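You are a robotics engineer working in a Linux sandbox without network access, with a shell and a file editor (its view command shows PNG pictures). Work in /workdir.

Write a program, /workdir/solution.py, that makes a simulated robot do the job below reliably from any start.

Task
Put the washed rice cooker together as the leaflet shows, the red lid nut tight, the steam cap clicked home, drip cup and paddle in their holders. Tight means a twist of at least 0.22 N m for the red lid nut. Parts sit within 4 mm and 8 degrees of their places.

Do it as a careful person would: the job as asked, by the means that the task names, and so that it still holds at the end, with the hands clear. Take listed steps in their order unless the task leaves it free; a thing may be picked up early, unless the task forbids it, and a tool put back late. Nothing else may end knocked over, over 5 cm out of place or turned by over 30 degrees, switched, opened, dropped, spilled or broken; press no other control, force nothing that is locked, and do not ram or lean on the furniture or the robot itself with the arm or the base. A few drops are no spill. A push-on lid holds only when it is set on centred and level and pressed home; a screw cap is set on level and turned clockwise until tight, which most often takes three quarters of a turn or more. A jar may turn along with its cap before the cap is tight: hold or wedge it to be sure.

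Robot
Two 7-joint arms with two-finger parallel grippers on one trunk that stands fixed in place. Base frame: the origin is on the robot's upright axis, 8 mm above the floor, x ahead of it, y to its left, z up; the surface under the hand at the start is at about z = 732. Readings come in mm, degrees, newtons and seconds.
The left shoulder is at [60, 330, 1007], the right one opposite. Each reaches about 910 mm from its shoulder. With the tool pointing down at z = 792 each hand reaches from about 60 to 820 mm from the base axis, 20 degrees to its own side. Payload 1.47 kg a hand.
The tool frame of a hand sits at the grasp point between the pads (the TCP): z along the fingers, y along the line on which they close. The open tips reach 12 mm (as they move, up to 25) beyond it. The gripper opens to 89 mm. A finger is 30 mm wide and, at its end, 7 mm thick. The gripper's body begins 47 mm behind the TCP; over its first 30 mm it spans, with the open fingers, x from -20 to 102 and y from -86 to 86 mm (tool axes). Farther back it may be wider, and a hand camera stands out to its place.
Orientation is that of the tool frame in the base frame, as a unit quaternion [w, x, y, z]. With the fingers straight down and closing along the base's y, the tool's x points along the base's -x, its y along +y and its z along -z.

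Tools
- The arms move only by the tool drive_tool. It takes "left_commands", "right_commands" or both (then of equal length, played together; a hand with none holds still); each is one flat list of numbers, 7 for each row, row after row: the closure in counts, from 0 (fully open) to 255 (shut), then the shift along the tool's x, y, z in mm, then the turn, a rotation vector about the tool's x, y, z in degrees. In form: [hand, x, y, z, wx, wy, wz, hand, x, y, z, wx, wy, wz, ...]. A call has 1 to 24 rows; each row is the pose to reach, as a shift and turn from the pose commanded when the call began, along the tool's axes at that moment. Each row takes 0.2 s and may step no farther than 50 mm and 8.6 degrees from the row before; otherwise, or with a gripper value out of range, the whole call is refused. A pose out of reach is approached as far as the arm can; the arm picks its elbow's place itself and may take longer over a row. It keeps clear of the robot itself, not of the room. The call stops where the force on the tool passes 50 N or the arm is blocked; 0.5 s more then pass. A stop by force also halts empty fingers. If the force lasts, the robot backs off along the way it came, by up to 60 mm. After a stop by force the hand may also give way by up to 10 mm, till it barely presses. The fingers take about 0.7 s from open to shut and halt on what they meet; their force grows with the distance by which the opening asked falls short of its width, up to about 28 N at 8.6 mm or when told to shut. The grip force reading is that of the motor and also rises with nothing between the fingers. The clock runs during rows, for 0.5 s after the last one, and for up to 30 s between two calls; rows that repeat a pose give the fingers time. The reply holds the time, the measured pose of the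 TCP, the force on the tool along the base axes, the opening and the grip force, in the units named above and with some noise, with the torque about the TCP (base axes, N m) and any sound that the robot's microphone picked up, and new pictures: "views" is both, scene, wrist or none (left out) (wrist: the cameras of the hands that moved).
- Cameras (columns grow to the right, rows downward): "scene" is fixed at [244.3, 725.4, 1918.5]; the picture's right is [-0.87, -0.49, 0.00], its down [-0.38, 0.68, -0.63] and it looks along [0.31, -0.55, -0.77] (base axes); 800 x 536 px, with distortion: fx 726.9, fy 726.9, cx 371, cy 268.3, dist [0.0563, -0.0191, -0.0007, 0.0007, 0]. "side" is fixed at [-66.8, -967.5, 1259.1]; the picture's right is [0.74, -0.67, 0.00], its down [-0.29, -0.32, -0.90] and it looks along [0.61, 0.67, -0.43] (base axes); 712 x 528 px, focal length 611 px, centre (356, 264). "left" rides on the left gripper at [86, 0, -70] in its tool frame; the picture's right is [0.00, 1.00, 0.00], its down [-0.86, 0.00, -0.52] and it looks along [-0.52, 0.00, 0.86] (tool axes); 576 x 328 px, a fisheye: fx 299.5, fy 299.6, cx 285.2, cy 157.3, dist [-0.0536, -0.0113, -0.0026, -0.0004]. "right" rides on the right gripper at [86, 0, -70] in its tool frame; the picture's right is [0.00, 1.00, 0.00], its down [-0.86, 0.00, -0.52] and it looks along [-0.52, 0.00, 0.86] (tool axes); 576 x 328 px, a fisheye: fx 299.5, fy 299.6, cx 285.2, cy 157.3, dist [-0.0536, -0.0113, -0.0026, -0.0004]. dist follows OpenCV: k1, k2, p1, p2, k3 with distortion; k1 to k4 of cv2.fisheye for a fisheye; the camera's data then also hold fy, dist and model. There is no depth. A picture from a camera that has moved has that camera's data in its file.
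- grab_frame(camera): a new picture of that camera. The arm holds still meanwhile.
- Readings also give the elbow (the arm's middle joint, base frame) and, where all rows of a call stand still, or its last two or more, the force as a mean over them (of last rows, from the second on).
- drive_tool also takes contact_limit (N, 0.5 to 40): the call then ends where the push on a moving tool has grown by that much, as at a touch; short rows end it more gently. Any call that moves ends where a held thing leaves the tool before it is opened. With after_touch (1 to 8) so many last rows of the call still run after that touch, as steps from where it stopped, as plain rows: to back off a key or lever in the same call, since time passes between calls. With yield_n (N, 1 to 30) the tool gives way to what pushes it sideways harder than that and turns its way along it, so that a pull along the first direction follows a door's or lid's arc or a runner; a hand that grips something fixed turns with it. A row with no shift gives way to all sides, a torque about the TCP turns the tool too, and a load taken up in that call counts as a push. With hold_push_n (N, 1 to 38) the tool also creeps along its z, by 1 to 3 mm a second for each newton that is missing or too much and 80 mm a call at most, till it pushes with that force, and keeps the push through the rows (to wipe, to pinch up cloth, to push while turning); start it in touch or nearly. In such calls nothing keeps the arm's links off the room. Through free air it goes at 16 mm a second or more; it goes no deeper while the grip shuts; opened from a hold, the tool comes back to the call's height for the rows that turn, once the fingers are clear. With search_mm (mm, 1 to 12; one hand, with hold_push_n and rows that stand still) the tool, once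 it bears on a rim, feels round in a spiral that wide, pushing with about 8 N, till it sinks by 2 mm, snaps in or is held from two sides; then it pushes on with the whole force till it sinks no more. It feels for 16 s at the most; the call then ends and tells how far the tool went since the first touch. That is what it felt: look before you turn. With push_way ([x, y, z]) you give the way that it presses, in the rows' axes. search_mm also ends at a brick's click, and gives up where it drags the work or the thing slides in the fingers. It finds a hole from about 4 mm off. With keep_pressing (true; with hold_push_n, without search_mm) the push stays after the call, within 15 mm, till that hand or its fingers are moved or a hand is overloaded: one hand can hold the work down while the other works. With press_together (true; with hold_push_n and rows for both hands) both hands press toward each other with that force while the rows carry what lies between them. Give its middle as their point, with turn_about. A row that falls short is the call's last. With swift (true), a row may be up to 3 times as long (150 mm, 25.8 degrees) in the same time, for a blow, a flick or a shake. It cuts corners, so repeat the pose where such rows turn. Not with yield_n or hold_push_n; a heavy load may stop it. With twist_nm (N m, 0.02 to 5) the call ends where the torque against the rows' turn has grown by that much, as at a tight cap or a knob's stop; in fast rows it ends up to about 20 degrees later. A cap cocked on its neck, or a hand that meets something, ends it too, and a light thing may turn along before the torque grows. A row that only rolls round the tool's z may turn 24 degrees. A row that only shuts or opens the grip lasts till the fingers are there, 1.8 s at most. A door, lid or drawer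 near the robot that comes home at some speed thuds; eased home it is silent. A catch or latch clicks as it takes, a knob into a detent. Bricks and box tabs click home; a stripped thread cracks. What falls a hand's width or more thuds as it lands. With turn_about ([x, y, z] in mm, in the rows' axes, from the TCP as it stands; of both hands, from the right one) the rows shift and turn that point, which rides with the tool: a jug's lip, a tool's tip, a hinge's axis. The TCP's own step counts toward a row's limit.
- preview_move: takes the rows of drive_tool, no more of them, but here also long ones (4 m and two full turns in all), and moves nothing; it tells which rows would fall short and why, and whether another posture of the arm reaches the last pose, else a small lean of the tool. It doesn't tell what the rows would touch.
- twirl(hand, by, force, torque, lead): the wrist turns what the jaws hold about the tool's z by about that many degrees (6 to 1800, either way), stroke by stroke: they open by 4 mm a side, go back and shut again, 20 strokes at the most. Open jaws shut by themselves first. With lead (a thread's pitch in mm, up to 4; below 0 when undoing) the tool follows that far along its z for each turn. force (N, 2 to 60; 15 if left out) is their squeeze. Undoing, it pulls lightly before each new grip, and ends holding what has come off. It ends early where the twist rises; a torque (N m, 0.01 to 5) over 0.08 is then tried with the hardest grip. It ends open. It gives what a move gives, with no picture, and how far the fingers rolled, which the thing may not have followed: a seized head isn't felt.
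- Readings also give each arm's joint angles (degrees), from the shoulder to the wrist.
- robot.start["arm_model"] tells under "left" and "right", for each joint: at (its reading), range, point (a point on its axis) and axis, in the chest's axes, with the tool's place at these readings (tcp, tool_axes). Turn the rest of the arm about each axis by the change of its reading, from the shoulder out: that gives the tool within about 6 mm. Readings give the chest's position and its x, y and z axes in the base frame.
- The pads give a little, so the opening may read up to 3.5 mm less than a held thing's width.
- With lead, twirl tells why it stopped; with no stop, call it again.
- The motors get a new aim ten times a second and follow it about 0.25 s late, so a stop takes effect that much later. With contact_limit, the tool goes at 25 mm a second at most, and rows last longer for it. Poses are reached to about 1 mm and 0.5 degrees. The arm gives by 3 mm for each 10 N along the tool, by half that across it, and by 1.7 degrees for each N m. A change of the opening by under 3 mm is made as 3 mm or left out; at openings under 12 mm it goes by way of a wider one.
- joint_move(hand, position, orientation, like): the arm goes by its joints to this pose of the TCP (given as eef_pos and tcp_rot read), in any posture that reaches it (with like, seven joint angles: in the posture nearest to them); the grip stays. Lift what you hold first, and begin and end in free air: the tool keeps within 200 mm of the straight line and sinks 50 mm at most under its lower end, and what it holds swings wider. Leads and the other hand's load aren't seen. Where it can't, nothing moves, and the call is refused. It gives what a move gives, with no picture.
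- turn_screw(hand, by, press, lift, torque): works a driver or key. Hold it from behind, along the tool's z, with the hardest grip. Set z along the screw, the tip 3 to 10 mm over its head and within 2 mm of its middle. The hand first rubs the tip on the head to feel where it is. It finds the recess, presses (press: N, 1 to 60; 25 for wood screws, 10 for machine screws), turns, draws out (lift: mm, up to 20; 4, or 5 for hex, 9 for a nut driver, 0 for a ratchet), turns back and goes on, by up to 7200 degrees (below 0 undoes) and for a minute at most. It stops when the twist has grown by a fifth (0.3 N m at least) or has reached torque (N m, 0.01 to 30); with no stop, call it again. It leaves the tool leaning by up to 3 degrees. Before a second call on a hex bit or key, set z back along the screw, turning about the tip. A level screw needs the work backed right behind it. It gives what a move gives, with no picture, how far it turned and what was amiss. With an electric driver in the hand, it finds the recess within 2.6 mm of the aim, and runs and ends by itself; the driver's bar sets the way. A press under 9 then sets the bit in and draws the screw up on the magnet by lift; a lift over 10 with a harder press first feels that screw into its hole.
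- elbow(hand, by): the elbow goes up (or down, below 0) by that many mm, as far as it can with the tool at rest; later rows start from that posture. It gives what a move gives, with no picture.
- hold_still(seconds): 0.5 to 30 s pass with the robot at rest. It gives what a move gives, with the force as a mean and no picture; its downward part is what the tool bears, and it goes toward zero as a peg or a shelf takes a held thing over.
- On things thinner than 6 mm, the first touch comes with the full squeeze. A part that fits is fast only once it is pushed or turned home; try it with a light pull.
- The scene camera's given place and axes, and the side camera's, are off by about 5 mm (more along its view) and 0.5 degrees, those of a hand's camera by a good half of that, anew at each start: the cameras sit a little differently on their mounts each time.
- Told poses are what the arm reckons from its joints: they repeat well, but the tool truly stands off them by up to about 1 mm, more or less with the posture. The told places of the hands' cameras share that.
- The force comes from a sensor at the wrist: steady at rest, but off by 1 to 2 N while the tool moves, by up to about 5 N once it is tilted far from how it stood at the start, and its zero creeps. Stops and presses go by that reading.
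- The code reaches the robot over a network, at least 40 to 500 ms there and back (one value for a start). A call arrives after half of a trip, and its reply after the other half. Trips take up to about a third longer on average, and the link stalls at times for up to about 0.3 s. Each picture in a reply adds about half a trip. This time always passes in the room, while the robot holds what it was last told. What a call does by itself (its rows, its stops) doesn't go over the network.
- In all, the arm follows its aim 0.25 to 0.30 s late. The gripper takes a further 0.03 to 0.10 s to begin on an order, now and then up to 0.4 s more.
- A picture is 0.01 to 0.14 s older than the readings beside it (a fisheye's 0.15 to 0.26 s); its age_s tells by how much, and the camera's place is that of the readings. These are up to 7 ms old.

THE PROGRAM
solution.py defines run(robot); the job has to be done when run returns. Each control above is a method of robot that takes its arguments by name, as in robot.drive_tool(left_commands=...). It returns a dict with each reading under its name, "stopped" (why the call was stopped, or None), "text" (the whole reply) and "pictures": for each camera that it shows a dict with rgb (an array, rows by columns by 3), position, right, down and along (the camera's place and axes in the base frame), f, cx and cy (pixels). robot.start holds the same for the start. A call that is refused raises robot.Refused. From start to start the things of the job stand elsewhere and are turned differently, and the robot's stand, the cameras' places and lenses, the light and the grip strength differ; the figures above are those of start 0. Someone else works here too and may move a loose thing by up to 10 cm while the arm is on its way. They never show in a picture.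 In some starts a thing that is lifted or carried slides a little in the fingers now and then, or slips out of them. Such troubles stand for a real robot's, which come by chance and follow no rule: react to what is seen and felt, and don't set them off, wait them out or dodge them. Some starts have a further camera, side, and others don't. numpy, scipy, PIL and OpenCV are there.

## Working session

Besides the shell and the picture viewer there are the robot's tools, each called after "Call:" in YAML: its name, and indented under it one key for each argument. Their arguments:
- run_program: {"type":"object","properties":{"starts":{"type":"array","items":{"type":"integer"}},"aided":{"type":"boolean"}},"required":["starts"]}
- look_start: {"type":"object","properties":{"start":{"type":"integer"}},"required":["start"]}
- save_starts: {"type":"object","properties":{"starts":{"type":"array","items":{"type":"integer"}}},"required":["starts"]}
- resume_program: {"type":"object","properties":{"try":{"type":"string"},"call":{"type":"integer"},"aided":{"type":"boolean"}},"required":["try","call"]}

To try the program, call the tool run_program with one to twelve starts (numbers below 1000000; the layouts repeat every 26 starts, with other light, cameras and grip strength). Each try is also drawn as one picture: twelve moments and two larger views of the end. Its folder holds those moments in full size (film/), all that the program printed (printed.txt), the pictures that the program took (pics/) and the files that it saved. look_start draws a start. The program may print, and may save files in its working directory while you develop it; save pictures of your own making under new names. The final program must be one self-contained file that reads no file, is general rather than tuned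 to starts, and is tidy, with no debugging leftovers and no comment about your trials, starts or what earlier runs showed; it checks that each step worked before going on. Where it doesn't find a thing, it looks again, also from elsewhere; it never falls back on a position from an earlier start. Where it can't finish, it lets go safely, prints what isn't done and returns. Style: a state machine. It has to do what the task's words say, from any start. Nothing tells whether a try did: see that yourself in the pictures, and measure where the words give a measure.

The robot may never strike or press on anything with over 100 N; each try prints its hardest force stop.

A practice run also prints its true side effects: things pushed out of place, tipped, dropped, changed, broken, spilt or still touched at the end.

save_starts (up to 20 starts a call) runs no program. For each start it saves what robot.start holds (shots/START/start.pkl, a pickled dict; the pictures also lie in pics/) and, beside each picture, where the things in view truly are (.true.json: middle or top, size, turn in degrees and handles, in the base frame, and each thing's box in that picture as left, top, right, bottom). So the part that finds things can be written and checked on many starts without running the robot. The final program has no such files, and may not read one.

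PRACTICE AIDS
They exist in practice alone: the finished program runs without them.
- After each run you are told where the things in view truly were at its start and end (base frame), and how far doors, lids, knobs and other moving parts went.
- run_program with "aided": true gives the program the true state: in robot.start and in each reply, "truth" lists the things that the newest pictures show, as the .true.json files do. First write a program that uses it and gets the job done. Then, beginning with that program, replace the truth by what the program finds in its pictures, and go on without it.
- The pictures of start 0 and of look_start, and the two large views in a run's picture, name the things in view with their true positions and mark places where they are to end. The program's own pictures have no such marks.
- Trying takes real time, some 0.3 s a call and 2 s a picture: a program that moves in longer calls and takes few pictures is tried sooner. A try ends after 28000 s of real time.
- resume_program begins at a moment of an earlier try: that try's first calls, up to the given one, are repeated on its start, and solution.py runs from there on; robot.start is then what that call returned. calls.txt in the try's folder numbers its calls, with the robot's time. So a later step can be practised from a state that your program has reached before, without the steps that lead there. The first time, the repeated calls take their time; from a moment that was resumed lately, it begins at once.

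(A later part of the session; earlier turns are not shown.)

View /workdir/dev/a.png

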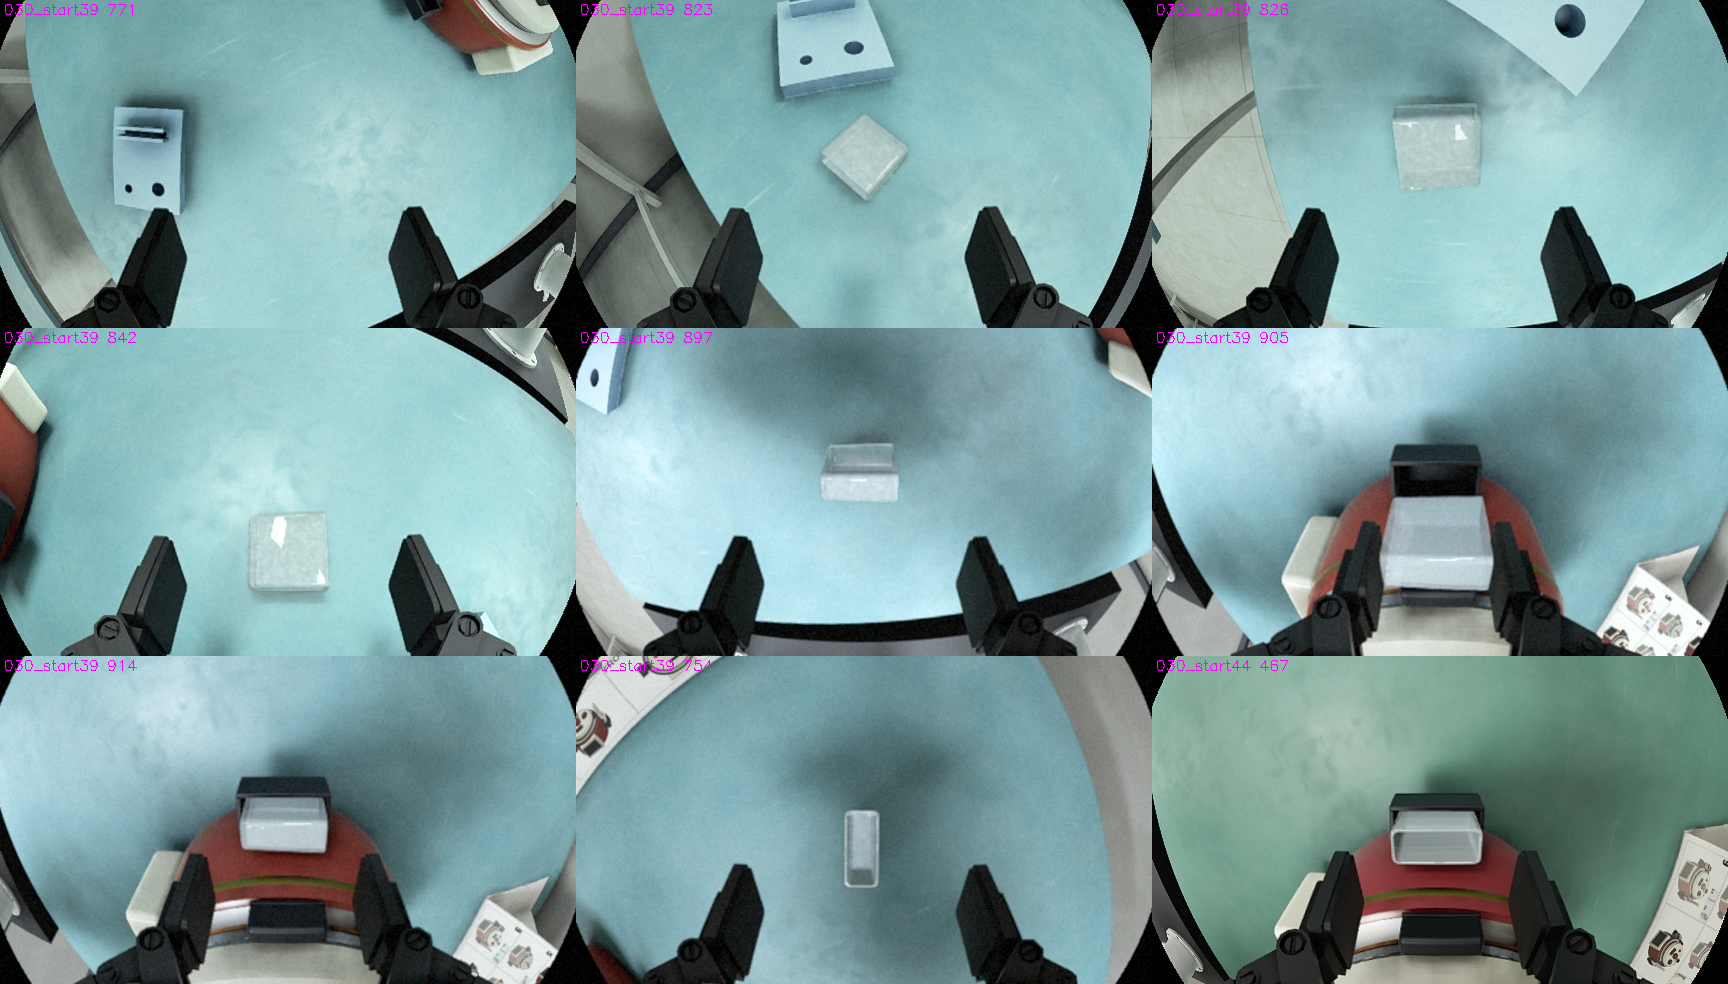

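```bash
cd /workdir; wc -l src/*; cat src/a_geom.py src/b_kit.py
```

```text
  175 src/a_geom.py
  235 src/b_kit.py
  446 src/c_vision.py
  218 src/d_arm.py
  226 src/e_plan.py
  487 src/f_job.py
 1787 total
"""Puts the washed rice cooker together, part by part, in the order of its leaflet.

Lengths are in mm, angles in degrees, forces in N. A pose is a 4 x 4 matrix in the base frame.
"""
import copy
import itertools
import math
from dataclasses import dataclass, field

import cv2
import numpy as np
from scipy.spatial.transform import Rotation


# ---------------------------------------------------------------- geometry

def vec(*values):
    return np.array(values, float)


UP = vec(0, 0, 1)


def norm(v):
    return np.linalg.norm(v, axis=-1)


def unit(v):
    return v / (norm(v)[..., None] + 1e-12)


def rotation(turn):
    return Rotation.from_rotvec(turn, degrees=True).as_matrix()


def turn_of(matrix):
    return Rotation.from_matrix(matrix[..., :3, :3]).as_rotvec(degrees=True)


def frame(place=(0, 0, 0), turn=(0, 0, 0)):
    pose = np.eye(4)
    pose[:3, :3], pose[:3, 3] = rotation(turn), place
    return pose


def spin(angle):
    return frame(turn=(0, 0, angle))


def shifted(pose, shift):
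    moved = pose.copy()
    moved[..., :3, 3] += shift
    return moved


def apply(pose, points):
    return np.asarray(points, float) @ pose[:3, :3].T + pose[:3, 3]


def bearing(v):
    return np.degrees(np.arctan2(v[..., 1], v[..., 0]))


def wrap(angle):
    return (angle + 180) % 360 - 180


def tilt_of(pose):
    return math.degrees(math.acos(np.clip(pose[2, 2], -1, 1)))


def tool(heading, lean):
    """Fingers down and tipped by lean towards heading, which is the camera's side."""
    return spin(heading) @ frame(turn=(0, -lean, 0)) @ frame(turn=(180, 0, 0))


inv = np.linalg.inv


class Trouble(Exception):
    """A step did not work out."""


# ---------------------------------------------------------------- shapes
# edges(eye) gives rows of a point and its tangent on the lines that a camera at eye can see.

@dataclass
class Ring:
    radius: float
    z: float
    at: tuple = (0, 0)

    def edges(self, eye=None):
        a = np.linspace(0, 2 * math.pi, 12 + int(self.radius / 2), endpoint=False)
        out, along = np.c_[np.cos(a), np.sin(a), 0 * a], np.c_[-np.sin(a), np.cos(a), 0 * a]
        return np.c_[vec(*self.at, self.z) + self.radius * out, along]


@dataclass
class Line:
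    corners: list

    def edges(self, eye=None):
        corners, rows = np.array(self.corners, float), []
        for a, b in zip(corners, corners[1:]):
            length = norm(b - a)
            trim = min(3 / length, .25)
            rows += [[*(a + t * (b - a)), *unit(b - a)] for t in np.linspace(trim, 1 - trim, 3 + int(length / 12))]
        return np.array(rows)


@dataclass
class Tube:
    outer: float
    low: float
    high: float
    inner: float = -1e3
    at: tuple = (0, 0)

    def distance(self, p):
        r = np.hypot(p[..., 0] - self.at[0], p[..., 1] - self.at[1])
        return outside(np.maximum(r - self.outer, self.inner - r),
                       np.maximum(p[..., 2] - self.high, self.low - p[..., 2]))

    def outline(self):
        return [row[:3] for z in (self.low, self.high) for row in Ring(self.outer, z, self.at).edges()[::2]]

    def edges(self, eye):
        towards = eye[:2] - self.at
        if norm(towards) < self.outer + .12 * abs(eye[2] - self.high):
            return np.zeros((0, 6))
        side = math.degrees(math.acos(self.outer / norm(towards)))
        return np.vstack([Line(apply(frame((*self.at, 0), (0, 0, bearing(towards) + angle)),
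                                     [(self.outer, 0, self.low), (self.outer, 0, self.high)])).edges()
                          for angle in (side, -side)])


@dataclass
class Box:
    x: tuple
    y: tuple
    z: tuple
    bevel: float = 0
    draft: float = 0
    ways: tuple = (0, 1, 2)

    def distance(self, p):
        return outside(*(np.maximum(p[..., i] - high, low - p[..., i])
                         for i, (low, high) in enumerate((self.x, self.y, self.z))))

    def outline(self):
        return list(itertools.product(*(np.linspace(low, high, 2 + int((high - low) / 45))
                                        for low, high in (self.x, self.y, self.z))))

    def edges(self, eye):
        spans = np.array([self.x, self.y, self.z], float)
        middle, half, axes = spans.mean(1), np.ptp(spans, axis=1) / 2 - self.bevel, np.eye(3)
        rows = [np.zeros((0, 6))]
        for i, a, b in itertools.product(self.ways, (-1, 1), (-1, 1)):
            faces = np.array([a * axes[i - 1], b * axes[i - 2]])
            point = middle + faces.sum(0) * half
            if np.prod(faces @ (eye - point)) < 0:
                out = unit(np.cross(axes[i], eye - point))
                point += self.bevel * out * np.sign(out @ faces.sum(0))
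                ends = np.array([point - axes[i] * half, point + axes[i] * half])
                ends[:, :2] -= np.sign(ends - middle)[:, :2] * self.draft * (self.z[1] - ends[:, 2:])
                rows.append(Line(ends).edges())
        return np.vstack(rows)


def outside(*gaps):
    gaps = np.stack(gaps)
    return np.sqrt((np.maximum(gaps, 0) ** 2).sum(0)) + np.minimum(gaps.max(0), 0)


# ---------------------------------------------------------------- the kit
# Each thing is described standing upright, with its foot at z = 0 and x pointing away from the user.

ROUND = tuple(range(0, 360, 15))
TWOFOLD = (0, 180)
ASKEW = 8
WARMER, REDDER = vec(7, -7, 0), vec(1.8, -1.8, 0)
LIGHTER, DARKER, PALER = vec(1.5, 1.5, 1.5), vec(1.5, -2.4, -.4), vec(7, -6, 1)


@dataclass
class Blob:
    """Round a thing's middle, there is more colour at radius inner than at outer; its solids from first on have it."""
    inner: float
    outer: float
    colour: np.ndarray
    first: int = 0


@dataclass
class Hold:
    """A family of grips on a part in rest: the pads close on width round point, and stay above point's height.

    They open by play more. With touch, the tips first feel for what is under them and back off by that much.
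    """
    point: tuple
    width: float
    headings: tuple
    leans: tuple
    play: float = 14
    cost: float = 0
    seats: bool = True
    touch: float = None
    rest: np.ndarray = field(default_factory=frame)


@dataclass
class Part:
    """Solids take up room; marks are edges to see, the outline first; middle is a height on the axis.

    The part slides by entry into its seat on host. In the fingers it may come to hang lower by sag.
    """
    label: str
    solids: list
    marks: list
    middle: float
    blobs: list
    turns: tuple = (0,)
    holds: list = ()
    host: str = None
    seat: np.ndarray = None
    entry: float = 0
    sag: float = 30
    on_block: np.ndarray = None
    points_at: tuple = None
    rests: list = ()
    underside: list = ()

    def __post_init__(self):
        self.hull = np.array([point for solid in self.solids for point in solid.outline()])
        self.radius = norm(self.hull - self.middle * UP).max()

    def centre(self, pose):
        return apply(pose, self.middle * UP)

    def attitudes(self):
        """The ways in which the part can lie on the origin."""
        return [spin(heading) @ rest for rest in self.rests or [frame()]
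                for heading in ((0,) if self.turns == ROUND and tilt_of(rest) % 180 < 1 else range(0, 360, 30))]

    def level(self, pose):
        """A frame with the base's axes at the middle of the part, in the frame of the part at pose."""
        return inv(pose) @ frame(self.centre(pose))


def rectangle(x, y, z):
    return Line([(x, y, z), (-x, y, z), (-x, -y, z), (x, -y, z), (x, y, z)])


def pair(box):
    return [box, Box(box.x, (-box.y[1], -box.y[0]), box.z, box.bevel)]


def tipped(tilt, middle, height, roll=0):
    """A rest in which a part is tilted towards x, with its middle at height over the origin."""
    return frame((0, 0, height), (0, tilt, 0)) @ frame((0, 0, -middle), (0, 0, roll))


def shifting(point, width, rest):
    """Grips with which to turn a lying part, and wide ones with which to fetch it askew out of a tight spot."""
    return [Hold(point, width, TWOFOLD, (0,), cost=3, seats=False, rest=rest),
            Hold(point, width, range(0, 360, 30), (30, 50), play=30, cost=ASKEW, seats=False, rest=rest)]


def righting(width, side, over):
    """Grips for a round part that lies on its side or stands on its head."""
    return [*shifting((0, 0, 4), width, side),
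            Hold((width / 2 - 19, 0, 3), width, (0,), (55, 62, 68), cost=2, seats=False, rest=over)]


POSTS = pair(Box((93.9, 106.7), (8.8, 18), (124, 149.2), 1.5))
HOLDERS = [Box((-29, 29), (113, 143), (46.7, 75), .5), Box((-33.2, 33.2), (-137.8, -122.2), (27.7, 70.5), .5)]
EARS = pair(Box((-20, 20), (93, 105.9), (92.8, 112), 2.5))
HANDLE = Box((-58, -44.2), (-25.9, 25.9), (24, 39.8), 2.5)
NUT_SIDE, NUT_OVER = tipped(90, 12, 19.5), tipped(180, 12, 11.5)
CAP_SIDE, CAP_OVER = tipped(90, 19, 19), tipped(180, 19, 7)
PIN_SIDE = tipped(83, 24.5, 7.5)
WEIGHT_SIDE, WEIGHT_OVER = tipped(90, 13, 13), tipped(180, 13, 12.5)
PADDLE_FLAT = tipped(88.2, 32, 3.8)
CUP_SIDE, CUP_END, CUP_OVER = tipped(90, 24, 10.5, 90), tipped(90, 24, 24.5), tipped(180, 24, 24, 90)

KIT = {
    'body': Part(
        'cooker body',
        [Tube(108, 0, 118, 81), Tube(101, 0, 123, 85), Tube(90, 0, 33), Box((-125, -90), (-56, 56), (0, 100)),
         Box((-20, 20), (-125, 115), (40, 66)), *POSTS, *HOLDERS],
        [Ring(101.8, 125.4), Ring(80.95, 121.2), *POSTS, *HOLDERS],
        124, [Blob(92, 150, WARMER)]),
    'block': Part(
        'draining block',
        [Box((-65, 65), (-50, 50), (0, 22)), Box((27, 43), (-35, 35), (0, 42))],
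        [rectangle(65, 50, 22)],
        22, [], TWOFOLD),
    'pot': Part(
        'inner pot',
        [Tube(79, 0, 94, 75.5), Tube(88, 90, 94, 75.5), Tube(79, 0, 3), *EARS],
        [Ring(87.9, 94.3), Ring(75.4, 94.3), *EARS],
        94, [Blob(72, 105, DARKER)], TWOFOLD,
        [Hold((0, 100, 94.3), 12, TWOFOLD, range(0, 91, 10), touch=0)],
        'body', frame((0, 0, 35)), 92, sag=45),
    'insert': Part(
        'steaming insert',
        [Tube(68.5, 0, 16), Tube(5, 16, 44), Tube(8, 44, 61.5)],
        [Ring(68.7, 16.5), Tube(7.9, 44, 60.5), Ring(8.05, 60.5)],
        16, [Blob(58, 82, WARMER), Blob(28, 82, WARMER)], ROUND,
        [Hold((0, 0, 38), 16, (0,), (0, 8, 15, 22))],
        'pot', frame((0, 0, 4)), 92),
    'gasket': Part(
        'sealing gasket',
        [Tube(87.3, 8, 14, 70), Tube(74, 0, 14, 70)],
        [Ring(87.7, 13.4), Ring(69.9, 12.3)],
        14, [Blob(78, 102, WARMER), Blob(78, 52, WARMER)], ROUND,
        [Hold((0, 78.3, 5), 19, TWOFOLD, (0, 15, 30))],
        'pot', frame((0, 0, 88)), 8),
    'plate': Part(
        'pressure plate',
        [Tube(86.5, 6, 10), Tube(68, 0, 10), Tube(7, 10, 47), Tube(4.7, 10, 53, at=(52, 0)),
         Box((85, 105.5), (-7.6, 7.6), (6, 10))],
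        [Ring(87, 9.2), Line([(87, -7.6, 10), (105.5, -7.6, 10), (105.5, 7.6, 10), (87, 7.6, 10)]),
         Tube(4.7, 12, 53, at=(52, 0)), Ring(4.8, 52.2, (52, 0)), Tube(7, 12, 30)],
        10, [Blob(75, 100, WARMER), Blob(35, 100, WARMER)], (0,),
        [Hold((0, 0, 13), 14, ROUND, (0, 15, 30, 45, 55, 65))],
        'gasket', frame((0, 0, 7.6)), 14, points_at=(100, 0, 0)),
    'lid': Part(
        'lid shell',
        [Tube(88, 0, 19), Tube(85, 0, 23), HANDLE],
        [Ring(86.2, 22), Ring(7.8, 24), Ring(5.5, 24, (52, 0)), Ring(5.4, 24, (12, 52)), Ring(9.4, 24, (12, 52)),
         Ring(8.5, 24, (12, -52)), HANDLE],
        23, [Blob(74, 108, WARMER), Blob(74, 108, LIGHTER), Blob(28, 108, LIGHTER)], (0,),
        [Hold((-51, 0, 26), 14, (90, 270), (0, 15, -15, 30))],
        'plate', frame((0, 0, 9.4)), 44),
    'nut': Part(
        'red lid nut',
        [Tube(19.8, 6, 23), Tube(13.7, 0, 6)],
        [Ring(19.05, 23.3)],
        12, [Blob(9, 42, REDDER)], ROUND,
        [Hold((0, 0, 5), 41, (0,), (0, 12, 25, 40)),
         Hold((4, 0, 7), 41, (180,), (58, 65), cost=2, rest=NUT_SIDE), *righting(41, NUT_SIDE, NUT_OVER)],
        'lid', frame((0, 0, 24)), 14,
        rests=[frame(), NUT_SIDE, NUT_OVER], underside=[Ring(20, 6), Ring(13.7, 0), Tube(20, 6, 22)]),
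    'cap': Part(
        'steam cap',
        [Tube(19, 12, 22), Tube(12.5, 12, 27), Tube(8, 0, 12)],
        [Ring(19.1, 22.5), Ring(9.7, 26.3), Ring(8.2, 26.3), Ring(5.2, 26.3), Ring(3.7, 26.3)],
        19, [Blob(13, 32, DARKER)], ROUND,
        [Hold((0, 0, 15), 38, (0,), (0, 15, 30, 45, 55)),
         Hold((9, 0, 7), 38, (0,), (0,), cost=4, rest=CAP_SIDE),
         Hold((11, 0, 4), 38, (0,), (-15,), cost=3, rest=CAP_SIDE), *righting(38, CAP_SIDE, CAP_OVER)],
        'lid', frame((12, -52, 12)), 12, on_block=frame((-35, -20, 10)),
        rests=[frame(), tipped(47.5, 19, 18.7), CAP_SIDE, CAP_OVER],
        underside=[Ring(19.2, 12), Tube(19.2, 12, 22), Ring(8.1, 0), Tube(8.1, 0, 12)]),
    'pin': Part(
        'float pin',
        [Tube(7, 20, 29), Tube(4.5, 0, 20)],
        [Ring(7.1, 28.7), Tube(4.6, 0, 17), Ring(4.5, 0)],
        24.5, [Blob(3, 18, REDDER)], ROUND,
        [Hold((0, 0, 21), 14, (0,), (0, 15, 30, 45, 55)), Hold((11.5, 0, 2), 14, (0,), (0,), cost=4, rest=PIN_SIDE),
         *shifting((-5, 0, 2), 14, PIN_SIDE)],
        'lid', frame((12, 52, 4)), 20, on_block=frame((-40, 25, 5)),
        rests=[frame(), PIN_SIDE], underside=[Ring(7, 20), Tube(7.1, 20, 29)]),
    'weight': Part(
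        'pressure weight',
        [Tube(13, 0, 17), Tube(13, 17, 23.5), Tube(7, 17, 25.5)],
        [Ring(13.1, 23.9), Tube(12.8, 0, 23), Ring(12.85, .2)],
        13, [Blob(6, 32, DARKER, 1), Blob(6, 32, WARMER)], ROUND,
        [Hold((0, 0, 6), 26, (0,), (0, 15, 30, 45)),
         Hold((3, 0, 2), 26, (180,), (58, 65), cost=2, rest=WEIGHT_SIDE), *righting(26, WEIGHT_SIDE, WEIGHT_OVER)],
        'lid', frame((52, 0, 28)), 16, rests=[frame(), WEIGHT_SIDE, WEIGHT_OVER], underside=[Ring(13.1, 17)]),
    'paddle': Part(
        'rice paddle',
        [Box((-2.6, 2.6), (-27.5, 27.5), (0, 55)), Box((-2.6, 2.6), (-18, 18), (55, 68)),
         Box((-4.5, 4.5), (-8.8, 8.8), (68, 164.5))],
        [Box((-4.6, 4.6), (-10.6, 10.6), (80, 160), .8, draft=(0, .022), ways=(2,)),
         Box((-4.6, 4.6), (-7, 7), (76, 164.6), .8, ways=(1,)), Line([(0, -20, -.4), (0, 20, -.4)]),
         Box((-3.2, 3.2), (-27.7, 27.7), (8, 54.6), 1, ways=(2,)),
         *(Line([(x, side * 27.8, 54.6), (x, side * 9.5, 81)]) for side in (-1, 1) for x in (-2.7, 2.7))],
        32, [Blob(17, 48, WARMER), Blob(17, 48, LIGHTER)], TWOFOLD,
        [Hold((0, 0, 130), 20, (0,), (0, 20, -20, 40, -40)),
         Hold((93, 0, 1.5), 20, (180,), (25, 35, 45, 55), touch=1.5, rest=PADDLE_FLAT),
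         *shifting((100, 0, 1.5), 20, PADDLE_FLAT), *shifting((0, 0, 1), 56, PADDLE_FLAT)],
        'body', frame((0, -130, 30), (0, 0, 90)), 41, sag=60, on_block=frame((35, 0, 5), (0, -1.1, 0)),
        rests=[PADDLE_FLAT]),
    'cup': Part(
        'drip cup',
        [Box((-22, 22), (-8, 8), (0, 1.5)), *pair(Box((-22, 22), (9.5, 10.7), (12, 47.5))),
         *(Box(x, (-8, 8), (12, 47.5)) for x in ((-24.7, -23.5), (23.5, 24.7)))],
        [rectangle(24.8, 10.8, 47.4), rectangle(23.2, 9.2, 47.4), rectangle(23.3, 9.3, .5),
         Box((-24.8, 24.8), (-10.8, 10.8), (0, 48), 3.3, draft=.023, ways=(2,))],
        24, [Blob(7, 48, PALER)], TWOFOLD,
        [Hold((0, 5, 37), 50, (90,), (0, 10, 15, 20)), Hold((0, -3, 37), 50, (90,), (0, 15)),
         Hold((0, 0, 37), 50, (90,), (30, 45, 60)), Hold((0, 0, 30), 22, (0,), (0, 15, 30, 45)),
         Hold((-14, 0, 30), 22, (0,), (35, 45, 55, 65), cost=1),
         Hold((-10, 0, 28), 22, (-45, -30, -15, 15, 30, 45), (45, 55, 65), play=50, cost=ASKEW, seats=False),
         Hold((0, 0, 2), 49, (180,), (55, 62), cost=2, seats=False, rest=CUP_SIDE),
         Hold((2, 0, 18), 21, (180,), (55, 62), cost=2, seats=False, rest=CUP_END),
         *shifting((0, 0, 3), 49, CUP_SIDE), *shifting((0, 0, 22), 21, CUP_END),
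         Hold((-7, 0, 14), 49, (0,), (62, 68), cost=2, seats=False, rest=CUP_OVER),
         Hold((0, 0, 18), 21, (90,), (0, 55, 62), cost=2, seats=False, rest=CUP_OVER)],
        'body', frame((0, 128, 50)), 25, rests=[frame(), CUP_SIDE, CUP_END, CUP_OVER]),
}
ORDER = [name for name, part in KIT.items() if part.host]
ON_BLOCK = [name for name, part in KIT.items() if part.on_block is not None]
SEARCH_ORDER = ['gasket', 'lid', 'pot', 'body', 'insert', 'plate', 'nut', 'block', 'weight', 'cup']
```

```bash
cd /workdir; cat src/d_arm.py
```

```text
# ---------------------------------------------------------------- the arms

OPEN = 88.8
CAMERA_AT = vec(86, 0, -70)
CAMERA_ALONG = vec(-.52, 0, .86)
PAD = vec(0, 0, 15)
STRAIGHT_WRIST = 10


def tip_reach(opening):
    """How far the fingertips stand beyond the TCP: they swing forward as they close."""
    return math.sqrt(55 ** 2 - (opening / 2 - 9) ** 2) - 30.5


OPEN_FINGERS = [Line([(x, side * y, z) for x, y, z in corners]) for side in (-1, 1) for corners in (
    [(14, 44, 10), (-14, 44, 10), (-14, 44.1, -24)], [(15, 47, 10.75), (15, 55, 10.75)],
    [(15, 52.2, 11), (15, 52.2, -4)])]


def finger_boxes(opening):
    """What the fingers hide from their camera, in the tool frame."""
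    tip, pad = tip_reach(opening), opening / 2
    return [Box((-x, x), sorted((side * (pad + inner), side * (pad + outer))), (tip - back, tip - front))
            for side in (-1, 1)
            for x, inner, outer, front, back in
            ((15.5, 0, 10, 0, 40), (17, 3, 16, 22, 60), (19, 8, 25, 42, 75), (19, 8, 50, 60, 80))]


def hand_spheres(opening):
    """The hand as spheres (x, y, z, radius) in the tool frame."""
    tip, pad = tip_reach(opening), opening / 2
    finger = [(x, pad + 4, tip - back, 4) for x in (-12, 0, 12) for back in (3, 14)]
    finger += [(x, pad + 6, tip - 28, 6) for x in (-10, 10)]
    finger += [(x, y, z, r) for x in (-10, 10) for y, z, r in
               ((pad + 10, tip - 45, 8), (pad + 24, tip - 60, 10), (pad / 2 + 45, -68, 16))]
    spheres = finger + [(x, -y, z, r) for x, y, z, r in finger]
    spheres += [(0, y, -68, 22) for y in (-24, 0, 24)]
    spheres += [(0, 0, -112, 42), (48, 0, -92, 24), (86, 0, -68, 23), (88, 0, -95, 25), (-38, 0, -148, 36),
                (0, 0, -165, 48), (0, 0, -215, 50), (0, 0, -260, 50)]
    return np.array(spheres, float)


class Chain:
    """Kinematics of one arm, for many postures at once."""

    def __init__(self, start, side):
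        model = start['arm_model'][side]
        chest = shifted(frame(), start['chest position'])
        chest[:3, :3] = np.transpose(start['chest axes'])
        self.zero = vec(*model['at'])
        self.low, self.high = np.transpose(model['range'])
        self.points = apply(chest, model['point'])
        self.axes = unit(np.array(model['axis']) @ chest[:3, :3].T)
        self.tool = chest @ frame(model['tcp'], turn_of(np.transpose(model['tool_axes'])))
        self.shoulder = self.points[0]
        self.roll_sense = round(self.axes[6] @ self.tool[:3, 2])

    def forward(self, joints):
        """Tool poses, and a point and the direction of each joint's axis."""
        pose = np.tile(np.eye(4), (len(joints), 1, 1))
        points, axes = [], []
        for point, axis, angle in zip(self.points, self.axes, (joints - self.zero).T):
            points.append(pose[:, :3, :3] @ point + pose[:, :3, 3])
            axes.append(pose[:, :3, :3] @ axis)
            step = np.tile(np.eye(4), (len(joints), 1, 1))
            step[:, :3, :3] = rotation(angle[:, None] * axis)
            step[:, :3, 3] = point - step[:, :3, :3] @ point
            pose = pose @ step
        return pose @ self.tool, np.stack(points, 1), np.stack(axes, 1)

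    def between(self, start, end, shares):
        """Poses and joints at these shares of the way by the joints from one (pose, joints) to another."""
        weights = np.c_[1 - shares, shares]
        poses, joints = map(np.array, zip(start, end))
        offsets = (poses - self.forward(joints)[0])[:, :3, 3]
        return shifted(self.forward(weights @ joints)[0], weights @ offsets), weights @ joints

    def solve(self, poses, seed=None, rise=0):
        """Elbow-up joint angles for the poses, and how strained each is (inf: out of reach, or when raised by rise)."""
        poses = np.asarray(poses)
        joints = np.zeros((len(poses), 7)) + (vec(0, 10, 0, 90, 0, 60, 0) if seed is None else seed)
        if seed is None:
            joints[:, 0] = self.axes[0, 2] * bearing(poses[:, :3, 3] - 200 * poses[:, :3, 2] - self.shoulder)
        ease = vec(1, 1, .05, 1, 1, 1, 3)
        for _ in range(45):
            now, points, axes = self.forward(joints)
            miss = np.c_[poses[:, :3, 3] - now[:, :3, 3],
                         200 * np.radians(turn_of(poses[:, :3, :3] @ now[:, :3, :3].transpose(0, 2, 1)))]
            if norm(miss).max() < .05:
                break
            slopes = np.concatenate([np.cross(axes, now[:, None, :3, 3] - points), 200 * axes], 2)
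            eased = slopes * ease[:, None]
            step = eased @ np.linalg.solve(slopes.transpose(0, 2, 1) @ eased + 50 * np.eye(6), miss[..., None])
            step = np.degrees(step[..., 0])
            step *= np.minimum(1, 15 / (np.abs(step[:, :6]).max(1, keepdims=True) + 1e-9))
            joints += step
            joints[:, 6] = wrap(joints[:, 6])
            joints[:, :6] = np.clip(joints[:, :6], self.low[:6], self.high[:6])
        reach = np.maximum(norm(points[:, 5] - self.shoulder), norm(points[:, 5] + rise * UP - self.shoulder))
        room = np.minimum(joints - self.low, self.high - joints).min(1)
        strain = (np.maximum(reach - 590, 0) / 35) ** 2 + (np.maximum(300 - reach, 0) / 50) ** 2 \
            + (joints[:, 4] / 90) ** 2 + (joints[:, 6] / 130) ** 2 + (np.maximum(joints[:, 5] - 110, 0) / 30) ** 2 \
            + np.clip((2 * STRAIGHT_WRIST - joints[:, 5]) / STRAIGHT_WRIST, 0, 2.5)
        return joints, np.where((norm(miss) < .5) & (reach < (643 if rise else 647)) & (room > 6), strain, np.inf)


class Arm:
    """One arm: its latest readings, the pose that it was last told, and its moves."""

    def __init__(self, robot, side):
        self.robot, self.side = robot, side
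        self.chain = Chain(robot.start, side)
        self.closure, self.heard = 0, ''
        self.read(robot.start)
        self.aim = self.pose

    def read(self, reply):
        w, x, y, z = reply[self.side + '_tcp_rot']
        self.pose = frame(reply[self.side + '_eef_pos'], Rotation.from_quat([x, y, z, w]).as_rotvec(degrees=True))
        self.joints = vec(*reply[self.side + '_joint angles'])
        self.force = vec(*reply[self.side + '_contact_force'])
        self.torque = vec(*reply[self.side + '_wrist_torque'])
        self.width = reply[self.side + '_width']
        self.stopped = reply['stopped'] or ('out of reach' if 'out of reach' in reply['text'] else None)
        self.heard += ' '.join(line for line in reply['text'].splitlines() if 'heard' in line)

    def drive(self, poses, **options):
        rows = [[self.closure, *step[:3, 3], *turn_of(step)] for step in inv(self.aim) @ np.array(poses)]
        self.read(self.robot.drive_tool(**{self.side + '_commands': np.ravel(rows).tolist()}, **options))
        self.aim = self.pose if self.stopped else poses[-1]

    def glide(self, goal, stride=20, twist=6, **options):
        """Goes straight to goal; tells whether it got there without a stop."""
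        start = self.aim
        shift, turn = (goal - start)[:3, 3], turn_of(inv(start) @ goal)
        count = max(1, math.ceil(max(norm(shift) / stride, norm(turn) / twist)))
        poses = [shifted(start @ frame(turn=turn * t), shift * t) for t in np.arange(1, count + 1) / count]
        for first in range(0, count, 24):
            self.drive(poses[first:first + 24], **options)
            if self.stopped:
                return False
        return True

    def nudge(self, shift, stride=20, **options):
        return self.glide(shifted(self.aim, shift), stride, **options)

    def settle(self, goal, point):
        """Works off the joints' friction until the readings put point (tool frame) where goal has it."""
        for gain in (.8, .6, .5, .5, .5):
            miss, turn = apply(goal, point) - apply(self.pose, point), turn_of(inv(self.pose) @ goal)
            if norm(miss[:2]) < .45 and abs(miss[2]) < 1 and norm(turn) < .6:
                return
            if norm(miss) > 8:
                raise Trouble('the %s arm does not get to its place' % self.side)
            aim = self.aim @ frame(point, turn * gain * (norm(turn) > .3)) @ frame(-vec(*point))
            self.glide(shifted(aim, miss * gain))

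    def reach(self, goal, point):
        self.glide(goal)
        self.settle(goal, point)

    def sink(self, goal, limit, stride=4, up=UP):
        """Goes straight against up to goal's level; tells whether something that bears limit stopped it."""
        for _ in range(4):
            before = self.pose
            if self.nudge((goal - self.pose)[:3, 3] @ up * up, stride, contact_limit=limit):
                return False
            if (before - self.pose)[:3, 3] @ up < 1:
                break
        return True

    def screw(self, angle, twist, pitch=0, **options):
        """Rolls the hand by angle, following a thread; tells whether it got there without a stop."""
        steps = np.linspace(0, angle, 1 + max(1, math.ceil(abs(angle) / twist)))[1:]
        self.drive([self.aim @ frame((0, 0, pitch * step / 360), (0, 0, step)) for step in steps], **options)
        return not self.stopped

    def swing(self, pose, joints, splits=3):
        """Goes to pose by the joints, in halves where the robot refuses the whole way."""
        x, y, z, w = Rotation.from_matrix(pose[:3, :3]).as_quat().tolist()
        try:
            self.read(self.robot.joint_move(hand=self.side, position=pose[:3, 3].tolist(),
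                                            orientation=[w, x, y, z], like=joints.tolist()))
        except self.robot.Refused:
            if not splits:
                raise
            middle = (self.joints + joints) / 2
            self.swing(self.chain.forward(middle[None])[0][0], middle, splits - 1)
            self.swing(pose, joints, splits - 1)
        self.aim = self.pose if self.stopped else pose
        self.check_way()

    def ferry(self, start, end):
        """Goes from one (pose, joints) to another, starting and ending softly so that a load is not shaken loose."""
        probe, _ = self.chain.between(start, end, np.linspace(0, 1, 11))
        steps = inv(probe[:-1]) @ probe[1:]
        count = 3 + 10 * max(norm(steps[:, :3, 3]).max() / 20, norm(turn_of(steps)).max() / 4.5)
        legs = math.ceil(count / 24)
        eased = np.sin(np.linspace(0, math.pi / 2, 1 + math.ceil(count / legs))[1:]) ** 2
        for leg in range(legs):
            self.drive(self.chain.between(start, end, (leg + eased) / legs)[0])
            self.check_way()

    def check_way(self):
        if self.stopped:
            raise Trouble('the %s arm was stopped on its way: %s' % (self.side, self.stopped))

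    def fingers(self, opening):
        closure = round(float(np.clip(255 * (1 - opening / OPEN), 0, 255)))
        if closure != self.closure:
            self.closure = closure
            self.drive([self.aim])

    def picture(self):
        self.read(self.robot.hold_still(seconds=.5))
        return self.robot.grab_frame(camera=self.side)['pictures'][self.side]
```

```bash
cd /workdir; cat src/e_plan.py
```

```text
# ---------------------------------------------------------------- planning

DETOUR = 5
GLANCES = [(0, 22), (45, 55), (-45, 55), (0, 38), (0, 55), (0, 5), (0, 68)]


@dataclass
class Grip:
    """The hand's pose in the frame of the part that it holds."""
    pose: np.ndarray
    hold: Hold
    cost: float

    @property
    def opening(self):
        return self.hold.width + self.hold.play


@dataclass
class Stance:
    """An arm's posture with which it has a grip on a part that lies at pose."""
    pose: np.ndarray
    joints: np.ndarray
    cost: float


@dataclass
class Move:
    side: str
    grip: Grip
    pick: Stance
    put: Stance
    final: bool = False

    @property
    def cost(self):
        return self.grip.cost + self.pick.cost + self.put.cost


def grips_of(part):
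    grips = []
    for hold in part.holds:
        for heading, lean in itertools.product(hold.headings, hold.leans):
            hand, tip = tool(heading, lean), tip_reach(hold.width)
            bite = apply(hand, (-13 * np.clip(lean / 40, -1, 1), 0, tip - max(abs(lean) - 50, 0) * .35))
            bite[2] = apply(hand, [(-15, 0, tip), (15, 0, tip)])[:, 2].min()
            skew = 0 if hold.cost < ASKEW else abs(wrap(2 * heading)) / 2
            pose = inv(hold.rest) @ shifted(hand, hold.point - bite)
            grips.append(Grip(pose, hold, hold.cost + (lean / 45) ** 2 + skew / 15))
    return grips


def way_off(hand):
    """The steepest way in which a hand can leave a grip, sliding along its pads."""
    return unit(UP - hand[2, 1] * hand[:3, 1])


class Planner:
    """Chooses grips, resting spots and ways for the arms."""

    def __init__(self, world, chains):
        self.world, self.chains = world, chains
        self.area = None

    def arm_gap(self, side, poses, joints, opening, skip=(), extra=None, slim=1):
        """Room round hand and forearm in each pose; that round the fingers is counted slim times."""
        tools, points, _ = self.chains[side].forward(joints)
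        spheres = hand_spheres(opening)
        centres = spheres[:, :3] @ poses[:, :3, :3].transpose(0, 2, 1) + poses[:, None, :3, 3]
        forearm = np.linspace(points[:, 5], points[:, 3], 5, axis=1) + (poses - tools)[:, None, :3, 3]
        centres, radii = np.concatenate([centres, forearm], 1), np.r_[spheres[:, 3], [55] * 5]
        gap = np.minimum(self.world.gap(centres, skip, extra), centres[..., 2] - self.world.table) - radii
        return (gap * np.where(radii < 7, slim, 1)).min(1)

    def stances(self, name, side, grip, poses, rise=50):
        """For each of the poses, the best way to have this grip on the part there and to lift it by rise."""
        turns, chain = KIT[name].turns, self.chains[side]
        options = (np.array(poses)[:, None] @ np.array([spin(turn) for turn in turns])).reshape(-1, 4, 4)
        hands = options @ grip.pose
        joints, cost = np.zeros((len(options), 7)), np.full(len(options), np.inf)
        near = (hands[:, 2, 2] < .05) & (norm(hands[:, :3, 3] - 247 * hands[:, :3, 2] - chain.shoulder) < 720) \
            & (abs(hands[:, 2, 1]) < np.where(abs(options[:, 2, 2]) < .2, .2, .6))
        if near.any():
            joints[near], cost[near] = chain.solve(hands[near], rise=rise)
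        found = []
        for pose, rows in zip(poses, np.arange(len(options)).reshape(len(poses), -1)):
            some = rows[np.isfinite(cost[rows])]
            if len(some):
                gap = self.arm_gap(side, hands[some], joints[some], grip.opening, extra={name: pose}, slim=3)
                cost[some] += np.where(gap > 1, 4 / np.maximum(gap, 1), np.inf) + 3 * abs(hands[some, 2, 1])
            best = rows[cost[rows].argmin()]
            found.append(Stance(options[best], joints[best], cost[best]))
        return found

    def viewpoints(self, place, distance, skip):
        """(side, pose, joints) from which a hand's camera has the place in the middle of its picture, best first."""
        found = []
        for side, chain in sorted(self.chains.items(), key=lambda item: norm(place - item[1].shoulder)):
            hands = np.array([tool(bearing(place - chain.shoulder) + aside, lean) for aside, lean in GLANCES])
            hands[:, :3, 3] = place - hands[:, :3, :3] @ (CAMERA_AT + distance * CAMERA_ALONG)
            joints, strain = chain.solve(hands)
            usable = np.isfinite(strain) & (self.arm_gap(side, hands, joints, OPEN) > 30)
            found += [(side, hands[i], joints[i]) for i in np.flatnonzero(usable)]
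        found.sort(key=lambda viewpoint: not self.world.in_sight(place, apply(viewpoint[1], CAMERA_AT), skip))
        return found if len(found) > 2 or distance > 450 else found + self.viewpoints(place, distance + 70, skip)

    def poke(self, place, side):
        """(side, pose, point of the tool) with which shut fingers best press down on place; side is preferred."""
        options = []
        for (name, chain), lean in itertools.product(self.chains.items(), (0, 20, 35, 50)):
            tip = vec(-15 * (lean > 0), 0, tip_reach(0))
            hands = np.array([tool(bearing(place - chain.shoulder) + aside, lean) for aside in (0, 30, -30, 60, -60)])
            hands[:, :3, 3] = place - hands[:, :3, :3] @ tip
            joints, strain = chain.solve(hands, rise=40)
            gap = self.arm_gap(name, hands, joints, 0, ('cap',), slim=3)
            cost = strain + np.where(gap > 6, 10 / np.maximum(gap, 6), np.inf) + lean / 100 + 2 * (name != side)
            options.append((cost.min(), name, hands[cost.argmin()], tip))
        return min(options, key=lambda option: option[0])[1:]

    def free_spots(self, name):
        """Poses in which the part can rest on the table, within reach of both arms and no more upset than it is."""
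        part, spots, chosen = KIT[name], [], []
        upset = max(tilt_of(self.world.poses[name]), tilt_of(part.attitudes()[0])) + 15
        attitudes = [pose for pose in part.attitudes() if tilt_of(pose) < upset]
        places = itertools.product(range(400, 720, 40), range(-440, 441, 40))
        for place in sorted(places, key=lambda place: math.dist(place, (520, 0))):
            if len(chosen) < 8 and all(math.dist(place, other) > 110 for other in chosen):
                for pose in frame((*place, self.world.table)) @ attitudes:
                    points = apply(pose, part.hull)
                    if self.world.gap(np.vstack([points, points.mean(0)]), (name,)).min() > 30 and self.on_table(points):
                        spots.append(pose)
                        chosen += [place] * (place not in chosen)
        return spots

    def on_table(self, points):
        return all(cv2.pointPolygonTest(self.area, (x, y), False) >= 0 for x, y, _ in points)

    def mark_table(self):
        """Whatever lies between the things as they were found is table."""
        feet = [apply(pose, KIT[name].solids[0].outline()) for name, pose in self.world.poses.items()]
        self.area = cv2.convexHull(np.vstack(feet)[:, :2].astype(np.float32))

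    def next_move(self, name, goal, failed):
        """The move that takes the part to goal or, where no grip suits both ends, to a resting spot on the way there.

        The grips of the failed moves are avoided.
        """
        part, moves = KIT[name], []
        for side, grip in itertools.product(self.chains, grips_of(part)):
            grip.cost += sum(side == move.side and np.allclose(grip.pose, move.grip.pose) for move in failed) ** 2 / 2
            moves.append(Move(side, grip, *self.stances(name, side, grip, [self.world.poses[name]]),
                              *self.stances(name, side, grip, [goal], part.entry + part.sag), final=True))
            moves[-1].put.cost += 0 if grip.hold.seats else np.inf
        best = min(moves, key=lambda move: move.cost)
        spots = self.free_spots(name) if best.cost > DETOUR else []
        if spots:
            best = self.by_way_of(name, moves, spots)
        if not np.isfinite(best.cost):
            raise Trouble('no grip found for the %s' % part.label)
        return best

    def by_way_of(self, name, moves, spots):
        """The first of the cheapest series of moves, where the grip may be changed at any of the spots."""
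        upset = tilt_of(self.world.poses[name]) + 15
        moves = sorted(moves, key=lambda move: move.grip.cost + move.pick.cost)[:8] \
            + sorted(moves, key=lambda move: move.grip.cost + move.put.cost)[:8] \
            + [move for move in moves if move.grip.hold.cost < ASKEW and 45 < tilt_of(move.grip.hold.rest) < upset]
        stances = [self.stances(name, move.side, move.grip, spots) + [move.put] for move in moves]
        costs = np.array([[stance.cost for stance in row] for row in stances])
        grips, to_go = vec(*(move.grip.cost for move in moves)), np.r_[[np.inf] * len(spots), 0]
        for _ in range(3):
            to_go[:-1] = DETOUR / 2 + (costs[:, :-1].T + grips + (costs + to_go).min(1)).min(1)
        totals = (costs + to_go).T + grips + [move.pick.cost for move in moves]
        spot, way = np.unravel_index(totals.argmin(), totals.shape)
        if spot == len(spots) or not np.isfinite(totals.min()):
            return moves[way]
        return Move(moves[way].side, moves[way].grip, moves[way].pick, stances[way][spot])

    def way_out(self, name, move):
        """A move that ends the given one on a free spot of the table."""
        spots = self.free_spots(name)
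        puts = self.stances(name, move.side, move.grip, spots) if spots else []
        put = min(puts, key=lambda stance: stance.cost, default=move.pick)
        return Move(move.side, move.grip, move.pick, put if np.isfinite(put.cost) else move.pick)

    def route(self, arm, goal, joints, load, gentle):
        """Waypoints (pose, joints) of a low way to goal that keeps the arm and its load (name, pose in hand) clear.

        A gentle way rises and falls in straight lines, so its waypoints have the joints of the pose under them.
        """
        chain, start, end = arm.chain, (arm.aim, arm.joints), (goal, joints)
        skip = load[:1] if load else ()

        def room(poses, postures):
            gap = self.arm_gap(arm.side, poses, postures, min(arm.width, OPEN), skip)
            if load:
                points = np.array([apply(pose @ load[1], KIT[load[0]].hull) for pose in poses])
                gap = np.minimum(gap, np.minimum(self.world.gap(points, skip), points[..., 2] - self.world.table).min(1))
            return gap

        def raised(pose, seed):
            """The pose itself and some above it, drawn towards the shoulder where they are out of reach."""
            inward = unit((chain.shoulder - pose[:3, 3]) * (1, 1, 0))
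            found = [(0, pose, seed)]
            for rise in (40, 90, 140, 200, 270):
                poses = [shifted(pose, rise * UP + back * inward) for back in (0, 12, 30, 60, 110)]
                postures, strain = chain.solve(poses, found[-1][2])
                found += [(rise, poses[i], postures[i]) for i in np.flatnonzero(np.isfinite(strain))[:1]]
            return [(rise, (pose, seed if gentle else posture)) for rise, pose, posture in found]

        ends = room(*map(np.array, zip(start, end)))
        pairs = sorted(itertools.product(raised(*start), raised(*end)),
                       key=lambda pair: sum(rise + 30 * (rise > 0) for rise, _ in pair))
        for margin, slope in ((min(KIT[load[0]].sag, 45) if load else 22, .25), (15, .1), (6, .05)):
            for (rise, out), (fall, over) in pairs:
                way = [start] + [out] * (rise > 0) + [over] * (fall > 0) + [end]
                poses, postures = map(np.concatenate, zip(*(
                    chain.between(a, b, np.linspace(0, 1, 6 + int(np.abs(b[1] - a[1]).max() / 2)))
                    for a, b in zip(way, way[1:]))))
                needed = np.minimum(ends[0] - 4 + slope * norm((poses - poses[0])[:, :2, 3]),
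                                    ends[1] - 4 + slope * norm((poses - poses[-1])[:, :2, 3]))
                if (room(poses, postures) > np.minimum(needed, margin)).all():
                    return way
        raise Trouble('no clear way for the %s arm' % arm.side)
```

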